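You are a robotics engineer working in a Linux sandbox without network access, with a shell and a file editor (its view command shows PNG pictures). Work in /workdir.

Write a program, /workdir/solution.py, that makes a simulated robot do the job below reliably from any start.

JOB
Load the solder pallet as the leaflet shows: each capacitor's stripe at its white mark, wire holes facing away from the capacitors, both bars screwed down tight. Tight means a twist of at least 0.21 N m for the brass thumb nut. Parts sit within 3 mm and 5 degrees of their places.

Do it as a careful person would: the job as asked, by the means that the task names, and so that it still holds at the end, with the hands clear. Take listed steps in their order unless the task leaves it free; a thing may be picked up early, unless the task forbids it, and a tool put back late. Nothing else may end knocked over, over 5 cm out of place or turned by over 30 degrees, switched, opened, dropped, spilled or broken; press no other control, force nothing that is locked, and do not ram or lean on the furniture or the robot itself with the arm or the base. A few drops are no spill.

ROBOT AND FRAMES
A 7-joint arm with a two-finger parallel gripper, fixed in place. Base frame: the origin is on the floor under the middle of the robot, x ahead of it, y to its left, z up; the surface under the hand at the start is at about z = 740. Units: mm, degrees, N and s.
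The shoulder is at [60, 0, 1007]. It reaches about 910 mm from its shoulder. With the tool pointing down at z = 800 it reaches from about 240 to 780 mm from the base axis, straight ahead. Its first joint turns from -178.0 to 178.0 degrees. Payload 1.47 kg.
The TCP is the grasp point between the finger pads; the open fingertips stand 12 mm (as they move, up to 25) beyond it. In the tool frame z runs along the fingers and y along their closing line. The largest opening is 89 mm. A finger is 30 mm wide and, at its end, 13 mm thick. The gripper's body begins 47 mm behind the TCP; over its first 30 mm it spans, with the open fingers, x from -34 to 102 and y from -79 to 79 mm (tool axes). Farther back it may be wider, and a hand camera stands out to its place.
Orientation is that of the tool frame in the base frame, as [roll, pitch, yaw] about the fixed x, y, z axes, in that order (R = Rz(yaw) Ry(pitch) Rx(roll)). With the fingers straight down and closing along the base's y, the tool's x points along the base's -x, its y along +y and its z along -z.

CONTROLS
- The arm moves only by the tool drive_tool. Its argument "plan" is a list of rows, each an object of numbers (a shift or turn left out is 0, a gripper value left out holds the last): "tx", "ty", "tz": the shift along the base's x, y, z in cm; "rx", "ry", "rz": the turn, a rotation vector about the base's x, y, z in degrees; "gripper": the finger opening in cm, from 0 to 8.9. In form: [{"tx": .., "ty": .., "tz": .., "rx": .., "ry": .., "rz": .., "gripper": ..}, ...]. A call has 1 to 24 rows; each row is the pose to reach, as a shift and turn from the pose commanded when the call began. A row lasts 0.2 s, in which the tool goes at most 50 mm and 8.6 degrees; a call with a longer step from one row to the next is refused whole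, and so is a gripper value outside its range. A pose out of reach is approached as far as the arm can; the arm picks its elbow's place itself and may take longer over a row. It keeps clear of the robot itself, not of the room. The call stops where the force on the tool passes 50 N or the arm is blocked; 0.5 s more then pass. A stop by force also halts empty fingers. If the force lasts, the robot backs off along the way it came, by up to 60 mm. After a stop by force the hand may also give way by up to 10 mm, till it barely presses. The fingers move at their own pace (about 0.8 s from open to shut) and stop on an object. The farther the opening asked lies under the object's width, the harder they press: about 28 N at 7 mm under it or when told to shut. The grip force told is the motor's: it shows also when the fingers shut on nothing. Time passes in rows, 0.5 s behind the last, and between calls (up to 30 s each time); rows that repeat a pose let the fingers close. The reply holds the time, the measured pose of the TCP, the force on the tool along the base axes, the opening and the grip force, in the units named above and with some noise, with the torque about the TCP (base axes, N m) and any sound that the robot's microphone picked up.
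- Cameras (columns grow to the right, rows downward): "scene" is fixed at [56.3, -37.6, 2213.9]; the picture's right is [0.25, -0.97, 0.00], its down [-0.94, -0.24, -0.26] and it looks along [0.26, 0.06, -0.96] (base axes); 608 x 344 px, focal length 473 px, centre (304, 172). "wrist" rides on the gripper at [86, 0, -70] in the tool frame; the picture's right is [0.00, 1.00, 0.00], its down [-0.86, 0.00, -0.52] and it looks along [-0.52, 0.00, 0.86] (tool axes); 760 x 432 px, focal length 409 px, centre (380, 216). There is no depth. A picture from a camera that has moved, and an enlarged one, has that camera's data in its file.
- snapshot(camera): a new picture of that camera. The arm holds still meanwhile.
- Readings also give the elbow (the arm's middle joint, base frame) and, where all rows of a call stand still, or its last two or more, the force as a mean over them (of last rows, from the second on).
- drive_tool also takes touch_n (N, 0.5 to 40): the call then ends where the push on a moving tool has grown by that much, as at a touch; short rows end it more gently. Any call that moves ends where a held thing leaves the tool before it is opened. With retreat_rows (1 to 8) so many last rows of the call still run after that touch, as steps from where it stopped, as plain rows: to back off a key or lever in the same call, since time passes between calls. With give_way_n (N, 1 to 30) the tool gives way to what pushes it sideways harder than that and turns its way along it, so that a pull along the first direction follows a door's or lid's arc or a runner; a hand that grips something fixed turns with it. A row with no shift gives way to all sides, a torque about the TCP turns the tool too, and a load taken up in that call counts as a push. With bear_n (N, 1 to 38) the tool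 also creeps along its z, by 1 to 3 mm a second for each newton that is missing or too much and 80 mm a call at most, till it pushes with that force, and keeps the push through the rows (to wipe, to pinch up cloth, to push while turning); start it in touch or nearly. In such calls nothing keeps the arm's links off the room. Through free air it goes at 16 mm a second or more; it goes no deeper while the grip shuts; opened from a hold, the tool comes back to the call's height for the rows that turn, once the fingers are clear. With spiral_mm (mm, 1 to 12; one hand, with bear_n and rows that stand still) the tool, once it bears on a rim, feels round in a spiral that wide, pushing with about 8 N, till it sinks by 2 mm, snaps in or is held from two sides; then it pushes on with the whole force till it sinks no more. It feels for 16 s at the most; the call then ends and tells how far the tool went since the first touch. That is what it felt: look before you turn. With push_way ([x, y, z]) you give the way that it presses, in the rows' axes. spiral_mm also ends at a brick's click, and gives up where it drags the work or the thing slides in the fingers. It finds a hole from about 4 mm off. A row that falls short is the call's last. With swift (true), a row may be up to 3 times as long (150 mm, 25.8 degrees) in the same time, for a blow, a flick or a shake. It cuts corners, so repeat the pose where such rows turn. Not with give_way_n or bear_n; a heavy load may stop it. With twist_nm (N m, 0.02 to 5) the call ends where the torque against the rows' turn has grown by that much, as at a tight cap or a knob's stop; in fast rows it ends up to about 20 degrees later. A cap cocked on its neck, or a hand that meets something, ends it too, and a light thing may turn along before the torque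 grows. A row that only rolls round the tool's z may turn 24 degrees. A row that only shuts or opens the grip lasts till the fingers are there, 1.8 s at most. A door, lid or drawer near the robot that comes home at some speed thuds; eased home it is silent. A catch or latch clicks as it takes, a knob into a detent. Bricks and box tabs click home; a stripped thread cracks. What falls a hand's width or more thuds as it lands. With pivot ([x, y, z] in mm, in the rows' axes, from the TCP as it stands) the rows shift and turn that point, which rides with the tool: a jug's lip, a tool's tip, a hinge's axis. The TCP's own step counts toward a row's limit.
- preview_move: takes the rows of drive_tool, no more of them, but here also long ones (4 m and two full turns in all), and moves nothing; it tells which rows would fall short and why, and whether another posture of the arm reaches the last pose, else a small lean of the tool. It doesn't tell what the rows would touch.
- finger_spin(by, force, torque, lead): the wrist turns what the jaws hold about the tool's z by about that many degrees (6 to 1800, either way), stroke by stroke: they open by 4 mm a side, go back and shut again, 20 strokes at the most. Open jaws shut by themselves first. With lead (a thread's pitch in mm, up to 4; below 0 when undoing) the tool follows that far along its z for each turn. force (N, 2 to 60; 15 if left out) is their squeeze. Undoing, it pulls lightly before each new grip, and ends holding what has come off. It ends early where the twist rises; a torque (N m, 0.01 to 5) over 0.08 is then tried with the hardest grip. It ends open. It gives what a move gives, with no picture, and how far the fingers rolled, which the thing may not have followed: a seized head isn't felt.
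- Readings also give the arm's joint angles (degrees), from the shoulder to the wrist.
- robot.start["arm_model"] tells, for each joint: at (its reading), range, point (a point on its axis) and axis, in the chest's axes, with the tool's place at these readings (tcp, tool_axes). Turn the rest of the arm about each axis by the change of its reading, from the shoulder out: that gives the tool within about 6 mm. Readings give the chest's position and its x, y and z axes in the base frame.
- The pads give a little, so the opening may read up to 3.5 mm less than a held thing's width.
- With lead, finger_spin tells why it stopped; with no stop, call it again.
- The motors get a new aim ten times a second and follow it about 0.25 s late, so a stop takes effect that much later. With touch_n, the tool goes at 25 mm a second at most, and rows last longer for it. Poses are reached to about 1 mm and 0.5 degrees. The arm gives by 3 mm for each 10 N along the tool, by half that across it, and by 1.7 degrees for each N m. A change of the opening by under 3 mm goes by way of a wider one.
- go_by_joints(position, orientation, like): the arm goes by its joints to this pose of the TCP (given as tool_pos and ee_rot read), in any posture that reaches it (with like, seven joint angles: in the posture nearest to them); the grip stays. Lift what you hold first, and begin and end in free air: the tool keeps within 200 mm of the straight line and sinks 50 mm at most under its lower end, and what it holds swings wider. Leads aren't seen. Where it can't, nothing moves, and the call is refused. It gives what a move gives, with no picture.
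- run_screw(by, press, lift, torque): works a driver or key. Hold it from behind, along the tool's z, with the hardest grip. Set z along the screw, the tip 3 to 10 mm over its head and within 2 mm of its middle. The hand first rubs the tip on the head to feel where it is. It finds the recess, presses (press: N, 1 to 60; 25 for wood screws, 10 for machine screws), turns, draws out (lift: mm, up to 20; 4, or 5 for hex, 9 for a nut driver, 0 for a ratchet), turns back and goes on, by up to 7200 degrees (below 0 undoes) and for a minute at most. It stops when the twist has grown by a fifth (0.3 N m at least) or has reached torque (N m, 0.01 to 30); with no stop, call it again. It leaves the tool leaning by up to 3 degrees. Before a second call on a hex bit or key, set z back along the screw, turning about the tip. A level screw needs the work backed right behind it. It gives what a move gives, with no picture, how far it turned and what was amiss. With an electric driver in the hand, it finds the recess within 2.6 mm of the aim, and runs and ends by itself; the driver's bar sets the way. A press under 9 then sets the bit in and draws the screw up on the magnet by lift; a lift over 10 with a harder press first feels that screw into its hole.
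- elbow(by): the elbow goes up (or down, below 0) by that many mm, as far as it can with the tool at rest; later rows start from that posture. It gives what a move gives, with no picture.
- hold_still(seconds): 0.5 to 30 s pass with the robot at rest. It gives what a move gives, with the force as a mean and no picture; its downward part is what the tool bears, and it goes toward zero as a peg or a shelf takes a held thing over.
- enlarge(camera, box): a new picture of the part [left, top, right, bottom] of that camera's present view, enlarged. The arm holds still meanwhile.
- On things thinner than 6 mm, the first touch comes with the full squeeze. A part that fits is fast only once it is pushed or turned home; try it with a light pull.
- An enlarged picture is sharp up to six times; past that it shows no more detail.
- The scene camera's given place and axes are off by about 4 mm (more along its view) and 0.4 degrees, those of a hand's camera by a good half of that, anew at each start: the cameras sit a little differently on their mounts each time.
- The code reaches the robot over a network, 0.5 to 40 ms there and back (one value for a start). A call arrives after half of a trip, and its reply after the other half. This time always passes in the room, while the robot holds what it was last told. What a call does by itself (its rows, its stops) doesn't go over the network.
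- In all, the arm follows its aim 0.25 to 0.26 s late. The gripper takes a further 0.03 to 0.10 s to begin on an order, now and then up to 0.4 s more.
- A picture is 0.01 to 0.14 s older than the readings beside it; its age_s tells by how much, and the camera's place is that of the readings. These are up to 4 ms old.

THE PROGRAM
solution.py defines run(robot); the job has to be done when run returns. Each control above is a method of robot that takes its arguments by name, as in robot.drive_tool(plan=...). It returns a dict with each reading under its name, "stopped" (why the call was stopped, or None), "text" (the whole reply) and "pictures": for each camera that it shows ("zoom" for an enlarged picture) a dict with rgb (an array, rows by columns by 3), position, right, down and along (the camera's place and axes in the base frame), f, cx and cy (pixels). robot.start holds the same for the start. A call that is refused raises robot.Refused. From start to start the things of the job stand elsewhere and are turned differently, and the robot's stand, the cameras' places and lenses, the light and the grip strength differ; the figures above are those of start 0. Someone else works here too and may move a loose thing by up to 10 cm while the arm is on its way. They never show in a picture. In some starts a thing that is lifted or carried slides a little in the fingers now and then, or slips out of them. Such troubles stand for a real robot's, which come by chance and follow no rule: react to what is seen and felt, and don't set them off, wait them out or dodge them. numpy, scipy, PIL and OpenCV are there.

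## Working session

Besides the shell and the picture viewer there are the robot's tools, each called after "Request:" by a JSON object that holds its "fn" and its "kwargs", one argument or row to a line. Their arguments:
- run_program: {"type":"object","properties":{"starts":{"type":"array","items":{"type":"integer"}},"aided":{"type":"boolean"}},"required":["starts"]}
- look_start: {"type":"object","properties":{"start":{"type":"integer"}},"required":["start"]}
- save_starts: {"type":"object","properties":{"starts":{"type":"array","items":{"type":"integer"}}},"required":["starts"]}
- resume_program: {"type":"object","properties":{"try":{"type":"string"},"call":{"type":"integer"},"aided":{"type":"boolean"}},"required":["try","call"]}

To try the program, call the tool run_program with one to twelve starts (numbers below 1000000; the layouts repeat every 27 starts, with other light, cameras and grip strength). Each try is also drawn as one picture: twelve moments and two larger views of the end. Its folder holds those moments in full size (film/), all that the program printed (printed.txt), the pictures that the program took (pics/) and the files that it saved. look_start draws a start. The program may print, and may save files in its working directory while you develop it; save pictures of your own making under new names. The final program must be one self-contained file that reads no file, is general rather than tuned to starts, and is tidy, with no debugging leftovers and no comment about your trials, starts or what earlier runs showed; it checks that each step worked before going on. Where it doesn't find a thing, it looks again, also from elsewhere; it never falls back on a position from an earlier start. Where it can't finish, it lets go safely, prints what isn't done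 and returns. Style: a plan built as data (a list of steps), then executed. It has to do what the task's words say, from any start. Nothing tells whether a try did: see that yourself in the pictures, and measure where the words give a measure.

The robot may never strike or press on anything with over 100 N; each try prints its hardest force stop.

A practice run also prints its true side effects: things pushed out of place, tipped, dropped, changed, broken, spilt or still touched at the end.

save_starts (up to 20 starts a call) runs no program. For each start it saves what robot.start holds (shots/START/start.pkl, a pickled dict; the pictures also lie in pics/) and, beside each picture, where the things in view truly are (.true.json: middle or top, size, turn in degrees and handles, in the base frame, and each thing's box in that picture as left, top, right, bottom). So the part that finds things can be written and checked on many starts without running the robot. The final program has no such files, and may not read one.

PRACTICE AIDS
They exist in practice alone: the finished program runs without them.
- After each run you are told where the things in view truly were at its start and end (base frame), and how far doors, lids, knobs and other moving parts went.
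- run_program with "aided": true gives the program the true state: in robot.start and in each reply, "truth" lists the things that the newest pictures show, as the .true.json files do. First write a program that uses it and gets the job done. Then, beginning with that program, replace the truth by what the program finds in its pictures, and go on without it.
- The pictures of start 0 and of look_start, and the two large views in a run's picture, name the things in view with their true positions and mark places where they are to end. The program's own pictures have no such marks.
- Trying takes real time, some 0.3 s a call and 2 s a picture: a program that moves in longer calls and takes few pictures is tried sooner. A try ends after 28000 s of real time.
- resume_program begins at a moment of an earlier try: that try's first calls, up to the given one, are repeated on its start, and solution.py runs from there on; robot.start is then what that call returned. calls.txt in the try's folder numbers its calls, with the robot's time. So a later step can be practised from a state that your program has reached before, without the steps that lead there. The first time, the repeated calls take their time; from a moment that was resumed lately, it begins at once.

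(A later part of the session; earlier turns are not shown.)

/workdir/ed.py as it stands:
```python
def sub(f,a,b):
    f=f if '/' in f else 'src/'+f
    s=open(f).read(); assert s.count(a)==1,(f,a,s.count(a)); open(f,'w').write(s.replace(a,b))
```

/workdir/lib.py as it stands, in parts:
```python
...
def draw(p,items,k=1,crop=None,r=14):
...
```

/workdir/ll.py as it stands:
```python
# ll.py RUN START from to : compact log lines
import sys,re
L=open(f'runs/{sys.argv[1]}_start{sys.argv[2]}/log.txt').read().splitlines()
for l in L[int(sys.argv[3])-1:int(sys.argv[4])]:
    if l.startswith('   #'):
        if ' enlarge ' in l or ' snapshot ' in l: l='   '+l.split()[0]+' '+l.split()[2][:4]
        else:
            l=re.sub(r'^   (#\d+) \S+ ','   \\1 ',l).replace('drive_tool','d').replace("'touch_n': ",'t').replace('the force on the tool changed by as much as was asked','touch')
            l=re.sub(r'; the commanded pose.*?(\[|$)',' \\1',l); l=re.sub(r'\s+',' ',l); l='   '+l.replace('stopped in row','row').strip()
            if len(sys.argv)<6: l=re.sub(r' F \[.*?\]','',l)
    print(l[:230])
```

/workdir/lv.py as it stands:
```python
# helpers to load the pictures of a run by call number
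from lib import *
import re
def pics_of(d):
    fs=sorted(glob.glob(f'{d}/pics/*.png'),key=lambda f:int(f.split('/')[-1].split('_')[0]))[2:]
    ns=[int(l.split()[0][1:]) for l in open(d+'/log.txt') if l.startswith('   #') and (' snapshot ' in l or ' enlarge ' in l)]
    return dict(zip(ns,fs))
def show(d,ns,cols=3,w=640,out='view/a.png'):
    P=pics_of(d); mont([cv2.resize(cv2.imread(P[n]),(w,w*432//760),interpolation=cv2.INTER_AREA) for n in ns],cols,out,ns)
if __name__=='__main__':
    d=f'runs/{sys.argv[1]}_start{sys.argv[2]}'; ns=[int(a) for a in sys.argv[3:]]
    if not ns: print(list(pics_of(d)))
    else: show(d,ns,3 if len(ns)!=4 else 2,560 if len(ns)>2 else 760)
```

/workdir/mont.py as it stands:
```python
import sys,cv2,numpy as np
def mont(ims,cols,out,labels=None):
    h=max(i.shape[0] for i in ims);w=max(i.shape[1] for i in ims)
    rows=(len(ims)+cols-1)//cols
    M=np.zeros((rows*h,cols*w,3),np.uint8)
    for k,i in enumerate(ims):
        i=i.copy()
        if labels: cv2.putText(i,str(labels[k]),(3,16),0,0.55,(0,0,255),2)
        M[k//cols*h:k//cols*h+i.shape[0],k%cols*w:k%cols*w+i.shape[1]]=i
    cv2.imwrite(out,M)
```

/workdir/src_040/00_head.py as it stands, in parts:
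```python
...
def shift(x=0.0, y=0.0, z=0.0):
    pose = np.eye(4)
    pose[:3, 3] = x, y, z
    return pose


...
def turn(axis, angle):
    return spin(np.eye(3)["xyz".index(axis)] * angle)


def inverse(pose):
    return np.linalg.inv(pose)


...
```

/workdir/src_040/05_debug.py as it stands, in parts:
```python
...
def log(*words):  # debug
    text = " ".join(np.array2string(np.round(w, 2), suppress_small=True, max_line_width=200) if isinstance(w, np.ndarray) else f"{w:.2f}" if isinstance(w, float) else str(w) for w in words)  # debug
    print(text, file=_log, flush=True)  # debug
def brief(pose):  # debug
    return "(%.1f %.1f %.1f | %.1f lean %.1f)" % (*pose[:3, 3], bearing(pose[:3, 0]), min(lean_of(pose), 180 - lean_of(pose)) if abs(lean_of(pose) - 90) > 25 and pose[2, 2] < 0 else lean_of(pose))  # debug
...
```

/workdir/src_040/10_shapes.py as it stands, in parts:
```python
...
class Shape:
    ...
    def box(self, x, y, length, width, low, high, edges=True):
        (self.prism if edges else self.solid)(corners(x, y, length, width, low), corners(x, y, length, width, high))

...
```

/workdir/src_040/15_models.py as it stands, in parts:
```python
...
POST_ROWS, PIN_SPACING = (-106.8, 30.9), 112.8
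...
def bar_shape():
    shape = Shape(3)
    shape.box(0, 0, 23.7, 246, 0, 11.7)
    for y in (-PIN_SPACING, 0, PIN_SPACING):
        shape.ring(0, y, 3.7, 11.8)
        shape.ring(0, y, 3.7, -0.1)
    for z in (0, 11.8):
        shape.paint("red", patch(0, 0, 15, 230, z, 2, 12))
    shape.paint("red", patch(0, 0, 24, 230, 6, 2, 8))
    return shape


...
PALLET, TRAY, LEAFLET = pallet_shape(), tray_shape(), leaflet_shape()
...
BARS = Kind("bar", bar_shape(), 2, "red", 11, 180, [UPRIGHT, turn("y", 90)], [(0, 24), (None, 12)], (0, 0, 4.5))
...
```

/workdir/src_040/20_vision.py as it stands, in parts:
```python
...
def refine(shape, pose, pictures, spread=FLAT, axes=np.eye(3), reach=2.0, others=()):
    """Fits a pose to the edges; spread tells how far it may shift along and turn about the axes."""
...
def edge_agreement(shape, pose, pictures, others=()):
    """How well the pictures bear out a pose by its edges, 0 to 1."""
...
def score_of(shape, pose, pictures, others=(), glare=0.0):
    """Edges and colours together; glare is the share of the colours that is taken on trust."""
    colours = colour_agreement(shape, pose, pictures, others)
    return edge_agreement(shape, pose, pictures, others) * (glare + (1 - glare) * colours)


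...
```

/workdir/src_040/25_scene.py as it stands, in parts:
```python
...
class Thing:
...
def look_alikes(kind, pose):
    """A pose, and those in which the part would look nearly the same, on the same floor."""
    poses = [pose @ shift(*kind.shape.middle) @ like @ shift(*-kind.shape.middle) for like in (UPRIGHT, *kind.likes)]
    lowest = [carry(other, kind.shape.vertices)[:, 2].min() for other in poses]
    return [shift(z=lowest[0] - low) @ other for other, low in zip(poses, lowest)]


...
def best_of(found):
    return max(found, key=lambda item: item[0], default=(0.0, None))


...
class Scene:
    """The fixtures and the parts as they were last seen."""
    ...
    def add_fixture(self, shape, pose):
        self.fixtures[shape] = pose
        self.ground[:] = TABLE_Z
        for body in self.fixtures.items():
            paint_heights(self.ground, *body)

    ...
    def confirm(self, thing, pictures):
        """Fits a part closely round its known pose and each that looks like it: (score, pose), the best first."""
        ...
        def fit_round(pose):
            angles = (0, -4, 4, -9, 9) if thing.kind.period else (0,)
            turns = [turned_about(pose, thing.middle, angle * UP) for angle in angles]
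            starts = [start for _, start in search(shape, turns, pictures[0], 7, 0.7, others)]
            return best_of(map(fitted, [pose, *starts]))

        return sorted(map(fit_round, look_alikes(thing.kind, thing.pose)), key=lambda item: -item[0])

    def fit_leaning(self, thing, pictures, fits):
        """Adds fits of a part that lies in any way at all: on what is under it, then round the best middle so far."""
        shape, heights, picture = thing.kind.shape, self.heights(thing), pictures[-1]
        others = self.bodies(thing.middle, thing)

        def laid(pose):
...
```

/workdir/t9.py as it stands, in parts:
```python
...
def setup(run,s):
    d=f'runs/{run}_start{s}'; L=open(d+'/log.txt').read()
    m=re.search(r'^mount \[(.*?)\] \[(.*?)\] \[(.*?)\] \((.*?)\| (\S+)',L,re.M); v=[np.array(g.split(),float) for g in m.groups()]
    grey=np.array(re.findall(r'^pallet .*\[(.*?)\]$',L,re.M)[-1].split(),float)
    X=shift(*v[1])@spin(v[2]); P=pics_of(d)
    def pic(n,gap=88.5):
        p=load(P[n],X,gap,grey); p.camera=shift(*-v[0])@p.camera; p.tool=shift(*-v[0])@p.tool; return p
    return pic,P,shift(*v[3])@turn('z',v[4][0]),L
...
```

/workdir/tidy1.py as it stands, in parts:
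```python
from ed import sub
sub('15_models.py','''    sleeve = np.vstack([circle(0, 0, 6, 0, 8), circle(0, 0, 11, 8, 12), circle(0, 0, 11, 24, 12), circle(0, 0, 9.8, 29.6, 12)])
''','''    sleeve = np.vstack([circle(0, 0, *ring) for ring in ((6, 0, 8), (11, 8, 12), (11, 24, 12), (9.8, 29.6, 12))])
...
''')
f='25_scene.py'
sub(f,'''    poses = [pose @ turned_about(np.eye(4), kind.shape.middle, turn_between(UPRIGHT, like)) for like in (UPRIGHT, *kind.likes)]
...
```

View /workdir/view/a.png

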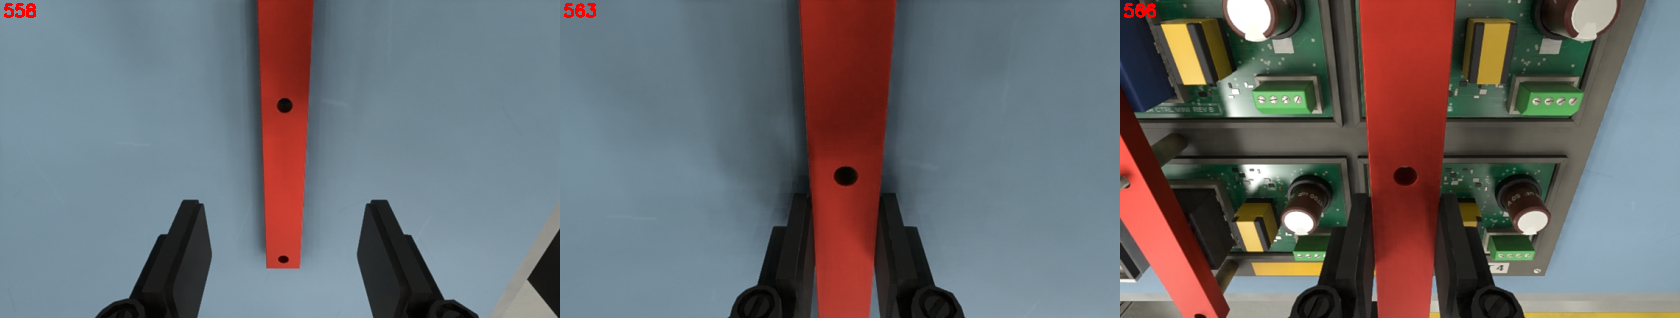

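```bash
cd /workdir && export OMP_NUM_THREADS=1 OPENBLAS_NUM_THREADS=1; grep -n "^mount\|^pallet\|FOUND" runs/040_start251/log.txt | cut -c1-400; grep -n "blob bar" runs/040_start251/log.txt | cut -c1-200; sed -n 883,900p runs/040_start251/log.txt | cut -c1-160; cat src/32_eye.py; cat t29.py; cat src/05_debug.py
```

```text
5:pallet (525.9 -33.8 740.0 | -89.9 lean 0.0) 0.73 [116.16 111.    97.83]
28:mount [ 0.47 -0.72 -0.75] [-1.28 -0.55  4.14] [ 0.22 -0.16  0.03] (527.2 -30.2 740.0 | -90.0 lean 0.0) [0.28 0.34 0.2  0.19 0.19 0.06 0.09 0.17]
53:FOUND [('board', [0.88, 0.85, 0.86, 0.85]), ('bar', [0.49, 0.86]), ('orange relay', [0.84]), ('blue relay', [0.87, 0.77]), ('thumb nut', [0.78, 0.74]), ('terminal block', [0.67, 0.81, 0.81, 0.83]), ('black relay', [0.71, 0.59]), ('capacitor', [0.67, 0.66, 0.54, 0.58])]
35:  blob bar [ 675. -214.] 0.10 (676.5 -217.8 740.0 | 5.5 lean 0.0)
36:  blob bar [ 757. -492.] 0.49 (668.3 -362.6 740.0 | 176.1 lean 0.0)
37:  blob bar [ 741. -275.] 0.86 (754.1 -385.8 740.0 | 4.3 lean 0.0)
STEP put a bar on the right posts cpu 83.09
  move 0.47 24 (541.6 -370.9 767.7 | -90.0 lean 0.0) -> (526.9 -61.3 810.7 | -0.1 lean 0.0)
   #557 924.40 drive_tool 17  (541.8 -369.0 828.3 | -90.2 lean 0.3) gap 59.50 F [0.1, 0.4, 0.4] q [-20  37 -22  92  16  55  43]   
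   #558 None snapshot 0  (541.8 -369.0 828.3 | -90.2 lean 0.3) gap 59.50 F None q [0]   
  examine bar 0.58 (541.5 -370.8 740.0 | -0.3 lean 0.0) free 0.03 (541.5 -370.6 739.5 | -0.3 lean 0.1) rival 0.00
  sits the right posts [  14.57 -309.42  -43.  ] [-0.    0.   89.73]
  move 0.00 24 (541.5 -370.8 767.7 | -90.3 lean 0.0) -> (526.9 -61.3 810.7 | -0.1 lean 0.0)
   #559 927.20 drive_tool 8  (540.7 -370.6 779.8 | -90.2 lean 0.2) gap 31.50 F [-0.6, 0.3, -0.2] q [-21  41 -21  93  18  49  42]   
   #560 928.30 drive_tool 3  (541.5 -371.1 780.5 | -90.2 lean 0.2) gap 31.50 F [-0.5, -0.2, -0.3] q [-21  42 -21  92  18  50  42]   
   #561 929.60 drive_tool 4 {'touch_n': 6} (541.8 -370.4 767.6 | -90.2 lean 0.2) gap 31.50 F [0.1, -0.7, -0.5] q [-21  43 -20  92  18  48  42]   
   #562 930.90 drive_tool 2  (541.8 -370.4 767.7 | -90.2 lean 0.2) gap 24.20 F [0.0, -0.4, 0.5] q [-21  43 -20  92  18  48  42]   
   #563 None snapshot 0  (541.8 -370.4 767.7 | -90.2 lean 0.2) gap 24.20 F None q [0]   
  in hand 0.83 [-0.39  0.21 -0.2 ] [-0.    0.    0.05]
   #564 932.10 drive_tool 3  (541.3 -370.6 774.9 | -90.2 lean 0.2) gap 24.20 F [0.3, 1.2, -1.7] q [-21  42 -21  92  18  49  42]   
   #565 936.40 drive_tool 19  (528.2 -62.4 848.9 | -0.2 lean 0.1) gap 24.20 F [0.5, -0.3, -1.3] q [ -4  10  -3 126   1  44  -8]   
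   #566 None snapshot 0  (528.2 -62.4 848.9 | -0.2 lean 0.1) gap 24.20 F None q [0]   
  hold 0.84 0.85 0.30 [ 0.01 -0.04  0.1 ] [-0.    0.13  0.  ] was [ 0.   -1.    0.   -0.08 -1.   -0.    0.    0.17 -0.   -0.   -1.   27.5 ]
   #567 None snapshot 0  (528.2 -62.4 848.9 | -0.2 lean 0.1) gap 24.20 F None q [0]   


class Eye:
    """The wrist camera, with what is known of its mount and of the light."""

    def __init__(self, arm):
        self.arm, self.offset, self.mount = arm, np.zeros(3), np.eye(4)
        self.finder = Picture(arm.robot.start["pictures"]["wrist"], arm.tool, arm.gap)
        self.on_tool, self.grey = inverse(arm.tool) @ self.finder.told, self.finder.grey

    def corrected(self, picture):
        camera = shift(*-self.offset) @ picture.told
        picture.camera, picture.tool, picture.grey = camera @ self.mount, camera @ inverse(self.on_tool), self.grey
        return picture

    def align(self, pictures):
        """Finds the steady offset between the places told for the camera and those read for the tool."""
        terms = np.vstack([np.hstack([picture.reading[:3, :3], np.eye(3)]) for picture in pictures])
        gaps = np.concatenate([picture.told[:3, 3] - picture.reading[:3, 3] for picture in pictures])
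        self.on_tool[:3, 3], self.offset = np.linalg.lstsq(terms, gaps, rcond=None)[0].reshape(2, 3)
        turns = [picture.reading[:3, :3].T @ picture.told[:3, :3] for picture in pictures]
        self.on_tool[:3, :3] = Rotation.from_matrix(turns).mean().as_matrix()

    def look(self):
        data = self.arm.call("snapshot", camera="wrist")["pictures"]["wrist"]
        return self.corrected(Picture(data, self.arm.tool, self.arm.gap))

    def look_closely(self, points, margin):
        """An enlarged picture of the points, with margin mm round them."""
        self.finder.camera = self.arm.tool @ self.on_tool @ self.mount
        size, pixels = np.array(self.finder.rgb.shape[1::-1]), self.finder.project(points)
        half = np.ptp(pixels, axis=0) / 2 + margin * self.finder.scale(points).mean()
        half = size * np.clip((half / size).max(), 1 / 8, 1 / 2)
        if half[0] > 0.45 * size[0]:
            return self.look()
        middle = np.clip((pixels.min(0) + pixels.max(0)) / 2, half, size - half)
        box = [*map(float, middle - half), *map(float, middle + half)]
        data = self.arm.call("enlarge", camera="wrist", box=box)["pictures"]["zoom"]
        return self.corrected(Picture(data, self.arm.tool, self.arm.gap))

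    def pose_to_see(self, point, distance, heading, straight_down=False, lean=0):
        """Where the tool has to be for a point to lie in the middle of the picture; lean swings it outward."""
        along = self.on_tool[:3, 2]
        tool = tool_pose((0, 0, 0), heading, lean * np.cross(outward(point), UP))
        tool = tool @ turn("y", straight_down * np.degrees(np.arctan2(-along[0], along[2])))
        return shift(*point - carry(tool, self.on_tool[:3, 3] + distance * along)) @ tool

    def viewpoints(self, point, distance):
        """Tool poses in reach from which a point is seen from all round, the easiest first."""
        tools = np.array([self.pose_to_see(point, distance, bearing(outward(point)) + side, *slant)
                          for side in range(-150, 180, 30)
                          for slant in ((False, 0), (True, 0), (False, -20), (False, 15), (False, 30), (False, 42))])
        costs = strain(tools) + [(180 - lean_of(tool)) / 15 + norm(turn_between(self.arm.tool, tool)) / 90
                                 for tool in tools]
        return [tools[i] for i in np.argsort(costs) if np.isfinite(costs[i])]
# re-run confirm on all examine pictures of runs: t29.py RUN kindname starts..
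from t9 import *
import lib; lib.log=lambda *a:None
run,name=sys.argv[1:3]; out=[]
for s in map(int,sys.argv[3:]):
    pic,P,pal,L=setup(run,s); n=0
    sc=Scene(); sc.add_fixture(PALLET,pal)
    m=re.findall(r'fixture True \S+ \((.*?)\| (\S+)',L)[-1]; sc.add_fixture(TRAY,shift(*map(float,m[0].split()))@turn('z',float(m[1])))
    boards=[Thing(BOARDS,pal@shift(x,y,PLATE),1) for x,y in POCKETS]; step=''
    for l in L.splitlines():
        if l.startswith('STEP'): step=l[5:20]
        if l.startswith('   #'): n=int(l.split()[0][1:]); gap=float(l.split('gap ')[1].split()[0])
        m=re.match(r'  examine ([a-z ]*'+name+r'[a-z ]*) (\S+) \((.*?)\| (\S+) lean (\S+)\)',l)
        if m and float(m[5])<1 and float(m[2])>.3 and n in P:
            kind=[k for k in KINDS if k.name==m[1]][0]
            th=Thing(kind,shift(*map(float,m[3].split()))@turn('z',float(m[4])),.8); sc.things=boards+[th]
            f=sc.confirm(th,[pic(n,gap)]); flip=norm(turn_between(th.pose,f[0][1]))>20
            out.append((f[0][0],f[1][0]/f[0][0]))
            if flip or f[1][0]>.88*f[0][0] or f[0][0]<.45: print(s,n,step,m[1],'old',m[2],'new',[round(a,2) for a,_ in f],brief(f[0][1]),'FLIP'*flip,flush=True)
print(name,len(out),np.percentile(out,(0,5,25,50,75,95,100),axis=0).T.round(2))


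import time as _time, pickle as _pickle  # debug
_log = open("log.txt", "w") if __name__ != "__offline__" else None  # debug
def log(*words):  # debug
    text = " ".join(np.array2string(np.round(w, 2), suppress_small=True, max_line_width=200) if isinstance(w, np.ndarray) else f"{w:.2f}" if isinstance(w, float) else str(w) for w in words)  # debug
    print(text, file=_log, flush=True)  # debug
def brief(pose):  # debug
    return "(%.1f %.1f %.1f | %.1f lean %.1f)" % (*pose[:3, 3], bearing(pose[:3, 0]), min(lean_of(pose), 180 - lean_of(pose)) if abs(lean_of(pose) - 90) > 25 and pose[2, 2] < 0 else lean_of(pose))  # debug
_calls = [0]  # debug
def debug_call(arm, control, arguments, reply):  # debug
    _calls[0] += 1  # debug
    extra = {k: v for k, v in arguments.items() if k not in ("plan", "box", "camera")}  # debug
    text = reply.get("text", "")  # debug
    sound = [line for line in text.splitlines() if "sound" in line or "hear" in line]  # debug
    log("   #%d" % _calls[0], reply.get("clock"), control, len(arguments.get("plan", [])), extra or "", brief(arm.tool), "gap", arm.gap, "F", reply.get("force"), "q", np.round(reply.get("joint angles", [0])).astype(int), reply.get("stopped") or "", sound or "", text.replace("\n", "; ") if control in ("finger_spin", "go_by_joints", "preview_move") or "spiral_mm" in arguments else "")  # debug
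```

```bash
cd /workdir && export OMP_NUM_THREADS=1 OPENBLAS_NUM_THREADS=1; cat t9.py; cat > t57.py <<'E'
from t9 import *
import lib; lib.log=lambda *a:None
pic,P,pal,L=setup('040',251)
sh=BARS.shape
p=pic(558,59.5); T=shift(541.5,-370.8,740)@turn('z',-0.3)
for d in range(-16,17,2):
    S=T@shift(y=d); R=refine(sh,refine(sh,S,[p]),[p],reach=1.0)
    print(d,round(score_of(sh,S,[p]),2),round(score_of(sh,R,[p]),2),brief(R))
q=pic(563,24.2); T2=shift(541.3,-370.6,740)@turn('z',-0.3)
mont([draw(p,[(sh,T)],1),draw(q,[(sh,T2)],1)],2,'view/a.png',[558,563])
E
python t57.py; grep -h "examine bar" runs/040_*/log.txt runs/030_*/log.txt runs/029_*/log.txt 2>/dev/null | awk '{print $3}' | sort -n | tr '\n' ' '; grep -h "blob bar" runs/040_*/log.txt runs/030_*/log.txt runs/029_*/log.txt | sed 's/.*\] //' | awk '{print $1}' | sort -n | tr '\n' ' '
```

```text
from lv import *
import re
def setup(run,s):
    d=f'runs/{run}_start{s}'; L=open(d+'/log.txt').read()
    m=re.search(r'^mount \[(.*?)\] \[(.*?)\] \[(.*?)\] \((.*?)\| (\S+)',L,re.M); v=[np.array(g.split(),float) for g in m.groups()]
    grey=np.array(re.findall(r'^pallet .*\[(.*?)\]$',L,re.M)[-1].split(),float)
    X=shift(*v[1])@spin(v[2]); P=pics_of(d)
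    def pic(n,gap=88.5):
        p=load(P[n],X,gap,grey); p.camera=shift(*-v[0])@p.camera; p.tool=shift(*-v[0])@p.tool; return p
    return pic,P,shift(*v[3])@turn('z',v[4][0]),L
if __name__=='__main__':
  ims=[]
  for s in (44,49):
    pic,P,pal,L=setup('018',s)
    m=re.findall(r'fixture False \S+ \((.*?)\| (\S+)',L)[-1]; T=shift(*map(float,m[0].split()))@turn('z',float(m[1]))@turn('x',60)
    u,v=np.meshgrid(np.arange(-220,220,.6),np.arange(200,-10,-.6)); pts=carry(T,np.stack([u,v,0*u],-1))
    best=np.zeros(u.shape+(3,),np.float32)
    for n in list(P)[2:6]:
        p=pic(n); ok=p.shows(pts.reshape(-1,3)).reshape(u.shape); c=p.colours_at(p.project(pts)); best[ok]=c[ok]
    im=best[:,:,::-1].astype(np.uint8).copy()
    for x in range(-200,201,50): cv2.putText(im,str(x),(int((x+220)/.6)-10,345),0,.4,(255,0,255)); cv2.line(im,(int((x+220)/.6),325),(int((x+220)/.6),335),(255,0,255))
    for y in range(0,200,25): cv2.putText(im,'-'+str(y),(0,int((200-y)/.6)+4),0,.4,(255,0,255))
    ims.append(im)
  cv2.imwrite('view/a.png',np.hstack(ims))
-16 0.65 0.64 (541.4 -385.7 740.0 | -0.3 lean 0.0)
-14 0.64 0.64 (541.4 -385.7 740.0 | -0.3 lean 0.0)
-12 0.62 0.64 (541.4 -385.7 740.0 | -0.3 lean 0.0)
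-10 0.62 0.62 (541.4 -379.1 740.0 | -0.3 lean 0.0)
-8 0.61 0.62 (541.4 -379.0 740.0 | -0.3 lean 0.0)
-6 0.61 0.62 (541.4 -379.0 740.0 | -0.3 lean 0.0)
-4 0.6 0.6 (541.4 -375.6 740.0 | -0.3 lean 0.0)
-2 0.6 0.59 (541.5 -371.9 740.0 | -0.3 lean 0.0)
0 0.58 0.59 (541.5 -370.8 740.0 | -0.3 lean 0.0)
2 0.53 0.53 (541.5 -368.7 740.0 | -0.3 lean 0.0)
4 0.52 0.52 (541.5 -366.4 740.0 | -0.3 lean 0.0)
6 0.52 0.52 (541.5 -364.0 740.0 | -0.3 lean 0.0)
8 0.51 0.52 (541.5 -363.8 740.0 | -0.3 lean 0.0)
10 0.51 0.51 (541.5 -359.6 740.0 | -0.3 lean 0.0)
12 0.51 0.51 (541.5 -359.4 740.0 | -0.3 lean 0.0)
14 0.5 0.5 (541.5 -356.6 740.0 | -0.3 lean 0.0)
16 0.5 0.5 (541.6 -355.0 740.0 | -0.3 lean 0.0)
0.00 0.58 0.60 0.64 0.69 0.75 0.79 0.79 0.80 0.80 0.80 0.80 0.81 0.81 0.81 0.81 0.81 0.82 0.82 0.83 0.83 0.83 0.84 0.84 0.85 0.85 0.85 0.85 0.86 0.86 0.86 0.86 0.86 0.87 0.87 0.88 0.88 0.88 0.88 0.88 0.88 0.88 0.89 0.89 0.89 0.89 0.89 0.90 0.90 0.90 0.90 0.91 0.91 0.91 0.91 0.91 0.91 0.91 0.91 0.92 0.92 0.92 0.92 0.92 0.92 0.92 0.92 0.92 0.92 0.92 0.93 0.93 0.93 0.93 0.93 0.93 0.93 0.93 0.93 0.93 0.93 0.93 0.93 0.93 0.93 0.93 0.94 0.94 0.94 0.94 0.94 0.94 0.94 0.94 0.94 0.94 0.94 0.94 0.94 0.94 0.94 0.94 0.94 0.95 0.95 0.95 0.95 0.95 0.95 0.95 0.95 0.95 0.95 0.95 0.95 0.95 0.95 0.95 0.95 0.95 0.95 0.95 0.95 0.95 0.95 0.95 0.95 0.95 0.95 0.95 0.95 0.95 0.95 0.96 0.96 0.96 0.96 0.96 0.96 0.96 0.96 0.96 0.96 0.96 0.96 0.96 0.96 0.96 0.96 0.96 0.96 0.96 0.96 0.96 0.96 0.96 0.96 0.96 0.97 0.97 0.97 0.97 0.97 0.97 0.97 0.97 0.08 0.09 0.10 0.15 0.25 0.25 0.49 0.58 0.63 0.65 0.66 0.67 0.67 0.69 0.70 0.71 0.71 0.72 0.72 0.73 0.73 0.74 0.74 0.74 0.75 0.76 0.76 0.76 0.77 0.78 0.79 0.80 0.80 0.80 0.81 0.81 0.81 0.81 0.82 0.82 0.82 0.83 0.84 0.84 0.84 0.84 0.86 0.86 0.86 0.86 0.86 0.86 0.86 0.86 0.86 0.87 0.87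 0.87 0.87 0.88 0.88 0.88 0.89 0.89 0.89 0.89 0.89 0.90 0.90 0.90 0.91 0.91 0.91 0.91 0.91 0.92 0.92 0.93 0.93 0.93 0.95 0.96 0.97 0.97 
```

View /workdir/view/a.png

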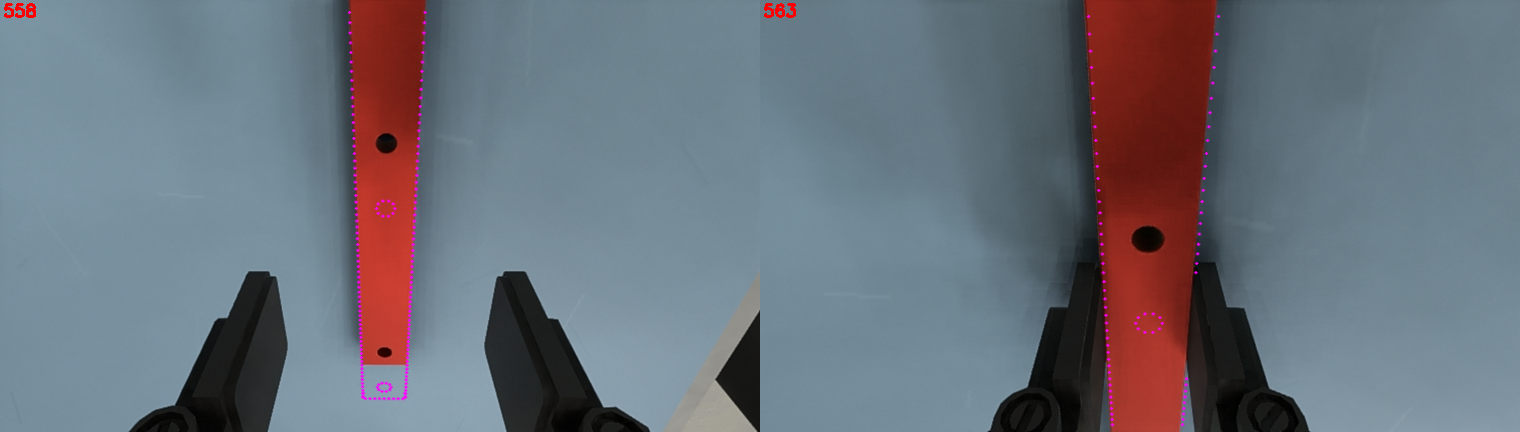

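```bash
cd /workdir && export OMP_NUM_THREADS=1 OPENBLAS_NUM_THREADS=1
python - <<'E'
from ed import sub
sub('15_models.py','''    shape.box(0, 0, 23.7, 246, 0, 11.7)
    for y in (-PIN_SPACING, 0, PIN_SPACING):
''','''    shape.box(0, 0, 23.7, 246, 0, 11.7)
    shape.step = 1
    for y in (-PIN_SPACING, 0, PIN_SPACING):
''')
sub('25_scene.py','''            return best_of(map(fitted, [pose, *starts]))

        return sorted(map(fit_round, look_alikes(thing.kind, thing.pose)), key=lambda item: -item[0])
''','''            return best_of(map(fitted, [pose, *starts]))

        fits = sorted(map(fit_round, look_alikes(thing.kind, thing.pose)), key=lambda item: -item[0])
        if thing.kind is BARS:  # its long sides fit anywhere along them; only the holes and ends tell where it is
            slid = [fits[0][1] @ shift(y=y) for y in range(-105, 106)]
            slid.sort(key=lambda pose: -edge_agreement(shape, pose, pictures, others))
            fits[0] = best_of([fits[0], *map(fitted, slid[:5])])
        return fits
''')
E
cat > t58.py <<'E'
# re-run confirm on all bar examine pictures, with lengthwise errors of the prior
from t9 import *
import lib,os; lib.log=lambda *a:None
rng=np.random.default_rng(0); out=[]; t0=time.time(); N=0
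for d in sorted(sum((glob.glob(f'runs/{r}_start*') for r in sys.argv[1:]),[])):
    if not os.path.isdir(d+'/pics') or not os.path.exists(d+'/log.txt'): continue
    run,s=d[5:].split('_start'); pic,P,pal,L=setup(run,s); n=0
    sc=Scene(); sc.add_fixture(PALLET,pal)
    m=re.findall(r'fixture True \S+ \((.*?)\| (\S+)',L)[-1]; sc.add_fixture(TRAY,shift(*map(float,m[0].split()))@turn('z',float(m[1])))
    for l in L.splitlines():
        if l.startswith('   #'): n=int(l.split()[0][1:]); gap=float(l.split('gap ')[1].split()[0])
        m=re.match(r'  examine bar (\S+) \((.*?)\| (\S+) lean (\S+)\)',l)
        if m and float(m[4])<1 and float(m[1])>.3 and n in P:
            T=shift(*map(float,m[2].split()))@turn('z',float(m[3])); res=[]; p=pic(n,gap)
            for e in (0,rng.uniform(-40,40),rng.choice([-1,1])*rng.uniform(40,95)):
                th=Thing(BARS,T@shift(rng.normal(),e),.8); sc.things=[th]
                f=sc.confirm(th,[p])[0]; res.append((e,f[0],(inverse(T)@f[1])[1,3])); N+=1
            out.append((float(m[1]),res[0][1]))
            if max(abs(r[2]) for r in res)>.7 or res[0][1]<.7: print(d,n,'z',T[2,3],'old',m[1],np.round(res,2).tolist(),flush=True)
print(len(out),np.percentile(out,(0,5,25,50,75,95,100),axis=0).T.round(2),(time.time()-t0)/N)
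E
(python t58.py 040 > o0.txt &) ; python t58.py 030 029 > o1.txt; cat o0.txt o1.txt
```

```text
runs/040_start232 535 z 740.0 old 0.69 [[0.0, 0.66, -3.27], [8.53, 0.66, -3.27], [-80.12, 0.66, -3.27]]
runs/040_start251 429 z 740.0 old 0.60 [[0.0, 0.95, -27.46], [30.2, 0.95, -27.46], [78.96, 0.95, -27.46]]
runs/040_start251 558 z 740.0 old 0.58 [[0.0, 0.94, -27.91], [38.38, 0.94, -27.91], [67.7, 0.94, -27.91]]
runs/040_start251 638 z 740.0 old 0.80 [[0.0, 0.95, -21.03], [29.1, 0.95, -21.03], [78.59, 0.95, -21.03]]
runs/040_start251 726 z 740.0 old 0.82 [[0.0, 0.95, -12.48], [-32.49, 0.95, -12.48], [-44.06, 0.95, -12.48]]
runs/040_start251 809 z 740.0 old 0.85 [[0.0, 0.95, -6.92], [6.9, 0.95, -6.92], [-46.75, 0.95, -6.92]]
runs/040_start252 556 z 783.0 old 0.81 [[0.0, 0.81, 0.08], [15.69, 0.81, 0.08], [-49.65, 0.81, -113.83]]
59 [[0.58 0.78 0.87 0.93 0.95 0.97 0.97]
 [0.66 0.8  0.89 0.93 0.95 0.96 0.97]] 0.7828296887672553
runs/029_start179 562 z 740.0 old 0.64 [[0.0, 0.64, -0.05], [8.53, 0.64, -0.06], [-80.12, 0.64, -0.05]]
runs/029_start179 584 z 740.0 old 0.84 [[0.0, 0.94, -6.87], [-39.78, 0.94, -6.87], [-41.85, 0.94, -6.87]]
runs/030_start213 534 z 783.0 old 0.75 [[0.0, 0.76, -0.21], [-22.63, 0.76, -114.15], [-70.31, 0.76, -114.17]]
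106 [[0.64 0.81 0.9  0.94 0.95 0.96 0.97]
 [0.64 0.81 0.9  0.93 0.95 0.96 0.97]] 0.758896014225558
```

```bash
cd /workdir && export OMP_NUM_THREADS=1 OPENBLAS_NUM_THREADS=1; cat > t59.py <<'E'
from t9 import *
ims=[]
for run,s,n,ds in (('040',232,535,-3.27),('029',179,562,0),('040',252,556,0),('030',213,534,0)):
    pic,P,pal,L=setup(run,s); ls=L.splitlines(); i=[k for k,l in enumerate(ls) if l.startswith(f'   #{n} ')][0]
    gap=float(ls[i].split('gap ')[1].split()[0]); l=[l for l in ls[i:] if l.startswith('  examine bar')][0]
    m=re.match(r'  examine bar (\S+) \((.*?)\| (\S+) lean (\S+)\)',l); T=shift(*map(float,m[2].split()))@turn('z',float(m[3]))@shift(y=ds)
    ims.append(draw(pic(n,gap),[(BARS.shape,T)],1)); print(run,s,[x[:150] for x in ls[i+1:i+14] if not x.startswith('   #')])
mont(ims,2,'view/a.png',['232','179','252','213'])
E
python t59.py
```

```text
040 232 ['  examine bar 0.69 (530.5 -235.5 740.0 | 23.2 lean 0.0) free 0.24 (530.6 -236.0 743.9 | 23.4 lean 2.8) rival 0.00', '  study bar 0.36 (532.7 -233.7 740.0 | 21.9 lean 0.0) free 0.87 (529.8 -234.7 745.7 | 23.4 lean 3.2)', '  sits the left posts [ 103.09 -361.11  -37.33] [  3.14   1.19 -66.61]', '  move 0.44 24 (529.5 -236.2 773.3 | -66.6 lean 3.2) -> (440.0 -300.0 767.7 | -90.0 lean 0.0)']
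029 179 ['  examine bar 0.64 (460.2 -205.8 740.0 | 143.3 lean 0.0) free 0.23 (460.2 -205.2 744.4 | 143.5 lean 2.2) rival 0.00', '  study bar 0.25 (452.5 -195.4 751.8 | 46.3 lean 90.0) free 0.66 (451.8 -213.9 750.2 | 144.3 lean 10.8)', '  sits the left posts [  74.44 -291.77  -32.77] [11.19  0.83 53.67]', '  move 0.55 24 (454.4 -218.4 777.5 | -126.5 lean 10.8) -> (390.0 -370.0 767.7 | 90.0 lean 0.0)']
040 252 ['  examine bar 0.81 (526.8 -11.0 783.0 | 90.2 lean 0.0) free 0.06 (527.5 -11.0 784.8 | 90.1 lean 0.7) rival 0.00', '  sits the right posts [-0.05  0.09  0.  ] [-0.   -0.    0.14]', 'STEP put a thumb nut on the left stud cpu 95.17', '  move 0.00 27.40 (725.2 60.1 772.1 | -0.0 lean 0.0) -> (526.8 126.6 833.7 | 120.0 lean 0.0)', '  examine thumb nut 0.84 (724.8 60.3 740.0 | -0.0 lean 0.0) free 0.00 (724.9 60.3 739.9 | -0.0 lean 0.7) rival 0.37', '  sits the left stud [198.01 -66.34 -61.6 ] [-0.  0. -0.]', '  move 0.00 27.40 (724.8 60.3 772.1 | -0.0 lean 0.0) -> (526.8 126.6 833.7 | 120.0 lean 0.0)']
030 213 ['  examine bar 0.75 (475.9 39.1 783.0 | 89.7 lean 0.0) free 0.09 (477.2 39.0 785.0 | 89.7 lean 0.6) rival 0.00', '  sits the right posts [-0.82 -0.14  0.  ] [-0.    0.   -0.27]', 'STEP put a thumb nut on the left stud cpu 104.98', '  move 0.00 27.40 (641.5 6.5 772.1 | -0.0 lean 0.0) -> (476.7 176.9 833.7 | 120.0 lean 0.0)', '  examine thumb nut 0.86 (641.2 6.9 740.0 | -0.0 lean 0.0) free 0.00 (641.3 6.9 740.2 | -0.0 lean 0.4) rival 0.32', '  sits the left stud [ 164.44 -170.    -61.6 ] [-0. -0.  0.]', '  move 0.00 27.40 (641.2 6.9 772.1 | -0.0 lean 0.0) -> (476.7 176.9 833.7 | 120.0 lean 0.0)']
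```

View /workdir/view/a.png

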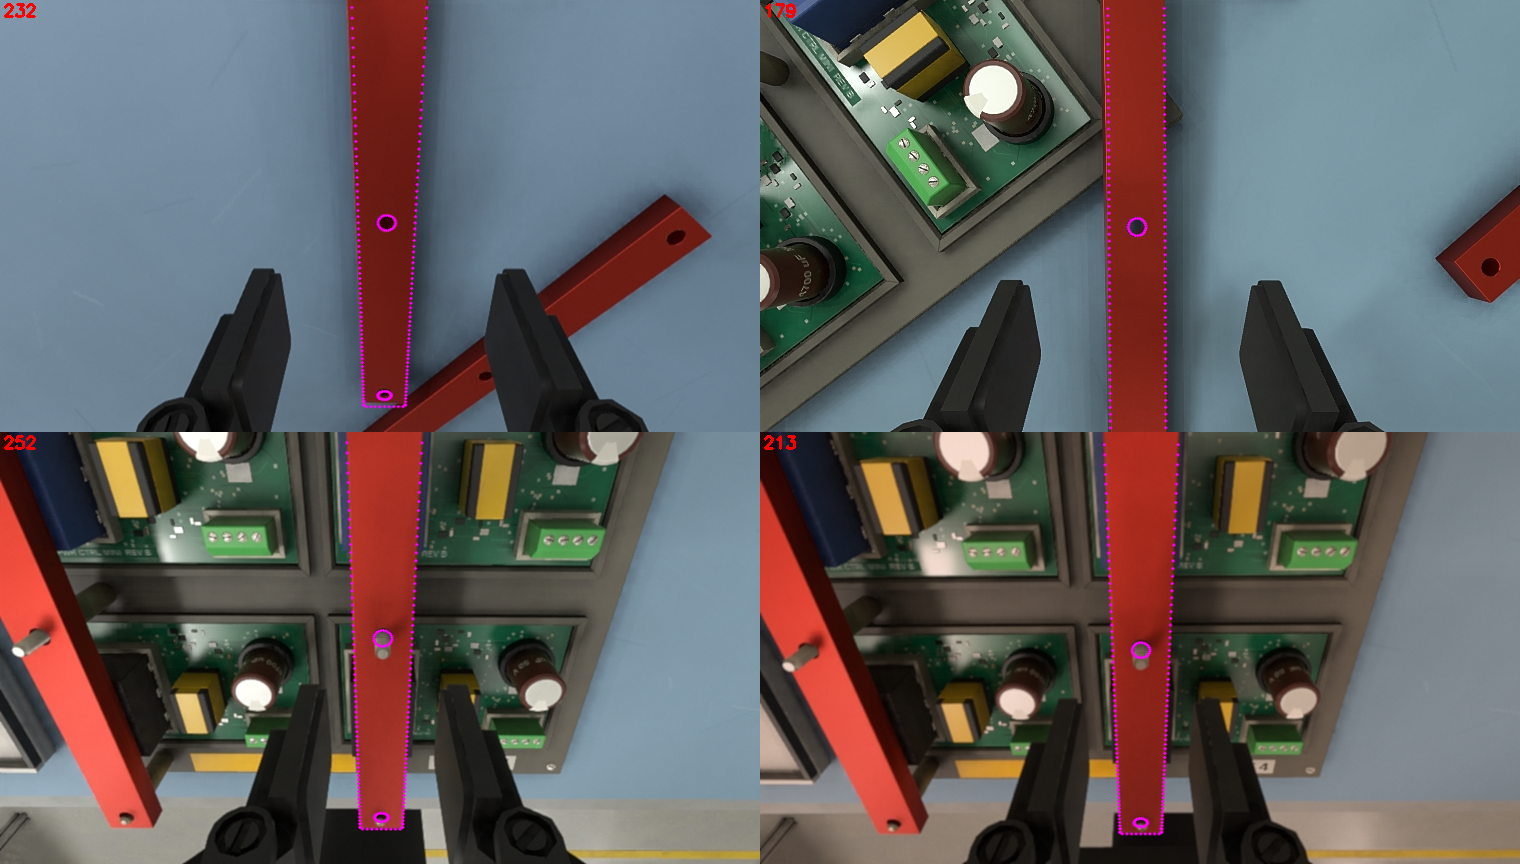

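```bash
cd /workdir && export OMP_NUM_THREADS=1 OPENBLAS_NUM_THREADS=1; grep -n "TROUBLE" runs/040_*/log.txt | cut -c1-140; n=$(grep -n "TROUBLE something" runs/040_start244/log.txt | head -1 | cut -d: -f1); python ll.py 040 244 $((n-16)) $((n+50)) F
```

```text
runs/040_start232/log.txt:135:TROUBLE the arm was stopped in row 24: the held thing left the tool; the commanded pose is now the measured on
runs/040_start232/log.txt:196:TROUBLE the arm was stopped in row 7: the held thing left the tool; the commanded pose is now the measured one
runs/040_start232/log.txt:850:TROUBLE the arm was stopped in row 12: the held thing left the tool; the commanded pose is now the measured on
runs/040_start236/log.txt:284:TROUBLE the fingers did not shut on the blue relay
runs/040_start242/log.txt:103:TROUBLE the arm was stopped in row 15: the held thing left the tool; the commanded pose is now the measured on
runs/040_start242/log.txt:879:TROUBLE the arm was stopped in row 2: the held thing left the tool; the commanded pose is now the measured one
runs/040_start242/log.txt:923:TROUBLE the thumb nut is not where it was seen
runs/040_start244/log.txt:846:TROUBLE something is in the fingers' way at the bar
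runs/040_start244/log.txt:868:TROUBLE something is in the fingers' way at the bar
runs/040_start245/log.txt:682:TROUBLE the terminal block is not where it was seen
runs/040_start247/log.txt:98:TROUBLE the fingers did not shut on the board
runs/040_start248/log.txt:704:TROUBLE the fingers did not shut on the terminal block
runs/040_start251/log.txt:808:TROUBLE the bar does not go into its place
runs/040_start251/log.txt:975:TROUBLE the bar does not go into its place
runs/040_start251/log.txt:1086:TROUBLE the bar does not go into its place
runs/040_start251/log.txt:1198:TROUBLE the bar does not go into its place
runs/040_start252/log.txt:497:TROUBLE the arm was stopped in row 22: the held thing left the tool; the commanded pose is now the measured on
  examine terminal block 0.87 (445.3 0.8 752.6 | -90.4 lean 0.0) free 0.02 (445.3 1.8 754.3 | -90.0 lean 0.3) rival 0.73
  sits the near left board [-0.35  0.22  0.  ] [-0.    0.   -0.44]
  move 1.30 14 (446.8 -139.1 785.9 | 89.1 lean 0.0) -> (446.6 -138.7 785.9 | 90.0 lean 0.0)
   #530 d 9 (447.5 -139.7 850.2 | 89.3 lean 0.3) gap 60.50 F [1.1, -0.5, 0.6] q [ -15 -1 -5 139 0 42 -110]
   #531 enla
  examine terminal block 0.88 (446.9 -138.9 752.6 | -90.7 lean 0.0) free 0.03 (446.9 -137.9 754.3 | -90.4 lean 0.4) rival 0.57
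  sits the near right board [ 0.31 -0.12  0.  ] [-0.   0.  -0.7]
STEP put a bar on the left posts cpu 85.70
  move 0.02 24 (633.6 -320.8 767.7 | 86.4 lean 0.0) -> (527.1 76.5 810.7 | 0.0 lean 0.0)
   #532 d 11 (628.3 -322.1 822.6 | 86.5 lean 0.3) gap 60.50 F [-0.1, 0.8, -0.5] q [ -25 45 -6 76 5 59 -119]
   #533 snap
  examine bar 0.96 (633.4 -321.3 740.0 | 176.3 lean 0.0) free 0.01 (633.3 -321.7 739.7 | 176.3 lean 0.2) rival 0.00
  sits the left posts [ 106.25 -397.81  -43.  ] [-0.    0.   86.32]
  move 0.00 24 (633.4 -321.3 767.7 | 86.3 lean 0.0) -> (527.1 76.5 810.7 | 0.0 lean 0.0)
   #534 d 8 (633.4 -321.2 782.1 | 86.0 lean 0.4) gap 32.40 F [0.4, 0.6, -0.9] q [ -26 49 -6 75 5 56 -118]
   #535 d 4 {t6} (636.3 -320.6 770.3 | 86.0 lean 0.4) gap 32.40 F [0.9, 0.6, 0.3] q [ -26 51 -5 74 5 55 -118]
TROUBLE something is in the fingers' way at the bar
   #536 d 3 (635.3 -321.6 820.8 | 85.9 lean 0.4) gap 32.40 F [0.0, -0.3, -0.1] q [ -26 46 -5 73 5 60 -118]
   #537 d 24 (634.9 -287.1 953.9 | -72.4 lean 28.5) gap 88.70 F [0.5, -0.3, -0.1] q [ 23 40 -55 89 7 54 49]
   #538 d 5 (634.4 -283.3 965.2 | -89.3 lean 31.0) gap 88.70 F [-0.4, 0.6, 0.6] q [ 27 41 -60 90 8 54 64]
   #539 snap
   #540 elbow 0 {'by': 300} (634.7 -282.8 965.7 | -89.3 lean 31.1) gap 88.70 F [-0.5, 0.1, -0.3] q [ -4 27 -17 89 -26 57 84]
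   #541 d 23 (601.2 -339.9 966.4 | 30.8 lean 31.1) gap 88.70 F [-0.4, -0.2, -0.1] q [-57 27 20 90 24 56 -83]
   #542 snap
  follow True 0.88 [ 0.09 -0.24] 0.10
  move 7.38 24 (688.1 -347.9 769.3 | 87.1 lean 10.0) -> (480.0 -374.4 769.3 | -90.0 lean 10.0)
   #543 preview_move 3 (601.2 -339.9 966.4 | 30.8 lean 31.1) gap 88.70 F None q [0] every row is in reach
   #544 preview_move 5 (601.2 -339.9 966.4 | 30.8 lean 31.1) gap 88.70 F None q [0] every row is in reach
   #545 d 15 (688.0 -338.9 826.3 | 86.9 lean 10.0) gap 60.20 F [-1.0, -0.1, 0.0] q [ -30 58 10 54 -19 66 -105]
   #546 snap
  examine bar 0.96 (687.7 -352.8 740.0 | 177.1 lean 0.0) free 0.01 (687.7 -353.2 739.7 | 177.1 lean 0.1) rival 0.00
  sits the left posts [ 160.55 -429.26  -43.  ] [-0.    0.   87.03]
  move 7.03 24 (687.9 -348.4 769.3 | 87.1 lean 10.0) -> (480.0 -374.4 769.3 | -90.0 lean 10.0)
   #547 preview_move 2 (688.0 -338.9 826.3 | 86.9 lean 10.0) gap 60.20 F None q [0] every row is in reach
   #548 preview_move 6 (688.0 -338.9 826.3 | 86.9 lean 10.0) gap 60.20 F None q [0] every row is in reach
   #549 d 8 (688.0 -346.5 781.5 | 87.4 lean 10.0) gap 31.90 F [-0.1, 0.0, 0.2] q [ -31 62 9 54 -20 62 -105]
   #550 d 3 (687.5 -348.8 784.2 | 87.4 lean 10.0) gap 31.90 F [-0.5, -1.0, 0.2] q [ -31 62 9 54 -20 62 -105]
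   #551 d 4 {t6} (687.6 -348.5 771.9 | 87.4 lean 10.0) gap 31.90 F [0.6, 0.1, 0.1] q [ -31 63 9 54 -20 61 -105]
TROUBLE something is in the fingers' way at the bar
   #552 d 3 (690.2 -347.1 824.1 | 87.4 lean 10.0) gap 31.90 F [0.1, -0.3, 0.4] q [ -31 60 10 51 -19 67 -106]
   #553 d 24 (637.6 -294.0 954.2 | -72.5 lean 29.5) gap 88.40 F [-0.2, 0.4, -0.6] q [ 3 31 -29 88 -16 55 62]
   #554 d 5 (633.2 -287.2 965.5 | -89.3 lean 31.0) gap 88.40 F [-0.5, -0.5, 0.2] q [ 8 29 -32 90 -17 54 78]
   #555 snap
   #556 elbow 0 {'by': 300} (633.4 -287.4 966.2 | -89.3 lean 31.1) gap 88.40 F [1.1, -0.4, 0.5] q [ -7 27 -13 89 -28 58 84]
   #557 d 23 (602.1 -343.5 965.7 | 30.6 lean 31.1) gap 88.40 F [-0.7, 0.1, -0.5] q [-58 28 21 89 24 56 -82]
   #558 snap
  follow True 0.88 [ 0.19 -0.17] 0.09
  move 0.66 24 (633.4 -321.3 767.7 | -93.7 lean 0.0) -> (527.1 76.5 810.7 | 0.0 lean 0.0)
   #559 d 23 (632.8 -320.7 828.7 | -93.7 lean 0.2) gap 59.70 F [0.3, -0.4, -0.8] q [-20 46 -13 75 10 61 59]
   #560 snap
  examine bar 0.96 (633.3 -320.9 740.0 | 176.4 lean 0.0) free 0.01 (633.2 -321.0 739.9 | 176.4 lean 0.3) rival 0.00
  sits the left posts [ 106.14 -397.35  -43.  ] [-0.    0.   86.36]
  move 0.00 24 (633.3 -320.9 767.7 | -93.6 lean 0.0) -> (527.1 76.5 810.7 | 0.0 lean 0.0)
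   #561 d 8 (633.1 -323.1 778.2 | -93.6 lean 0.3) gap 31.40 F [-0.3, 0.0, 0.3] q [-21 50 -12 75 12 56 58]
   #562 d 3 (634.1 -320.9 781.1 | -93.6 lean 0.3) gap 31.40 F [-0.1, 0.3, -0.1] q [-21 50 -12 75 12 56 58]
   #563 d 3 (632.5 -320.3 781.3 | -93.6 lean 0.3) gap 31.40 F [-0.9, 0.1, 0.7] q [-21 50 -12 76 12 56 58]
   #564 d 3 (633.8 -320.0 781.2 | -93.6 lean 0.3) gap 31.40 F [0.6, 0.2, 0.0] q [-21 50 -12 76 12 56 58]
   #565 d 3 (633.8 -320.0 781.3 | -93.6 lean 0.3) gap 31.40 F [-0.4, 0.3, -0.7] q [-21 50 -12 76 12 56 58]
   #566 d 3 (632.5 -320.2 780.2 | -93.7 lean 0.3) gap 31.40 F [0.4, -0.8, 0.1] q [-21 50 -12 76 12 56 58]
   #567 d 4 {t6} (632.8 -320.4 767.7 | -93.6 lean 0.3) gap 31.40 F [0.2, -0.3, -0.1] q [-21 51 -12 76 12 55 58]
   #568 d 2 (632.7 -320.4 767.5 | -93.6 lean 0.3) gap 23.90 F [0.4, -0.4, 0.3] q [-21 51 -12 76 12 54 58]
   #569 snap
  in hand 0.94 [ 0.31 -0.01  0.29] [-0.    0.    0.04]
   #570 d 3 (632.7 -320.3 775.4 | -93.6 lean 0.3) gap 23.90 F [0.6, 0.6, -0.8] q [-21 50 -12 76 12 55 58]
   #571 d 23 (527.4 75.4 849.6 | 0.0 lean 0.1) gap 23.90 F [0.2, 0.3, -1.5] q [ -1 10 10 126 -2 44 11]
   #572 snap
  hold 0.94 0.94 0.40 [ 0.08 -0.   -0.11] [-0. -0. -0.] was [ 0.    1.   -0.01  0.87  1.   -0.   -0.    0.01 -0.   -0.01 -1.   27.79]
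```

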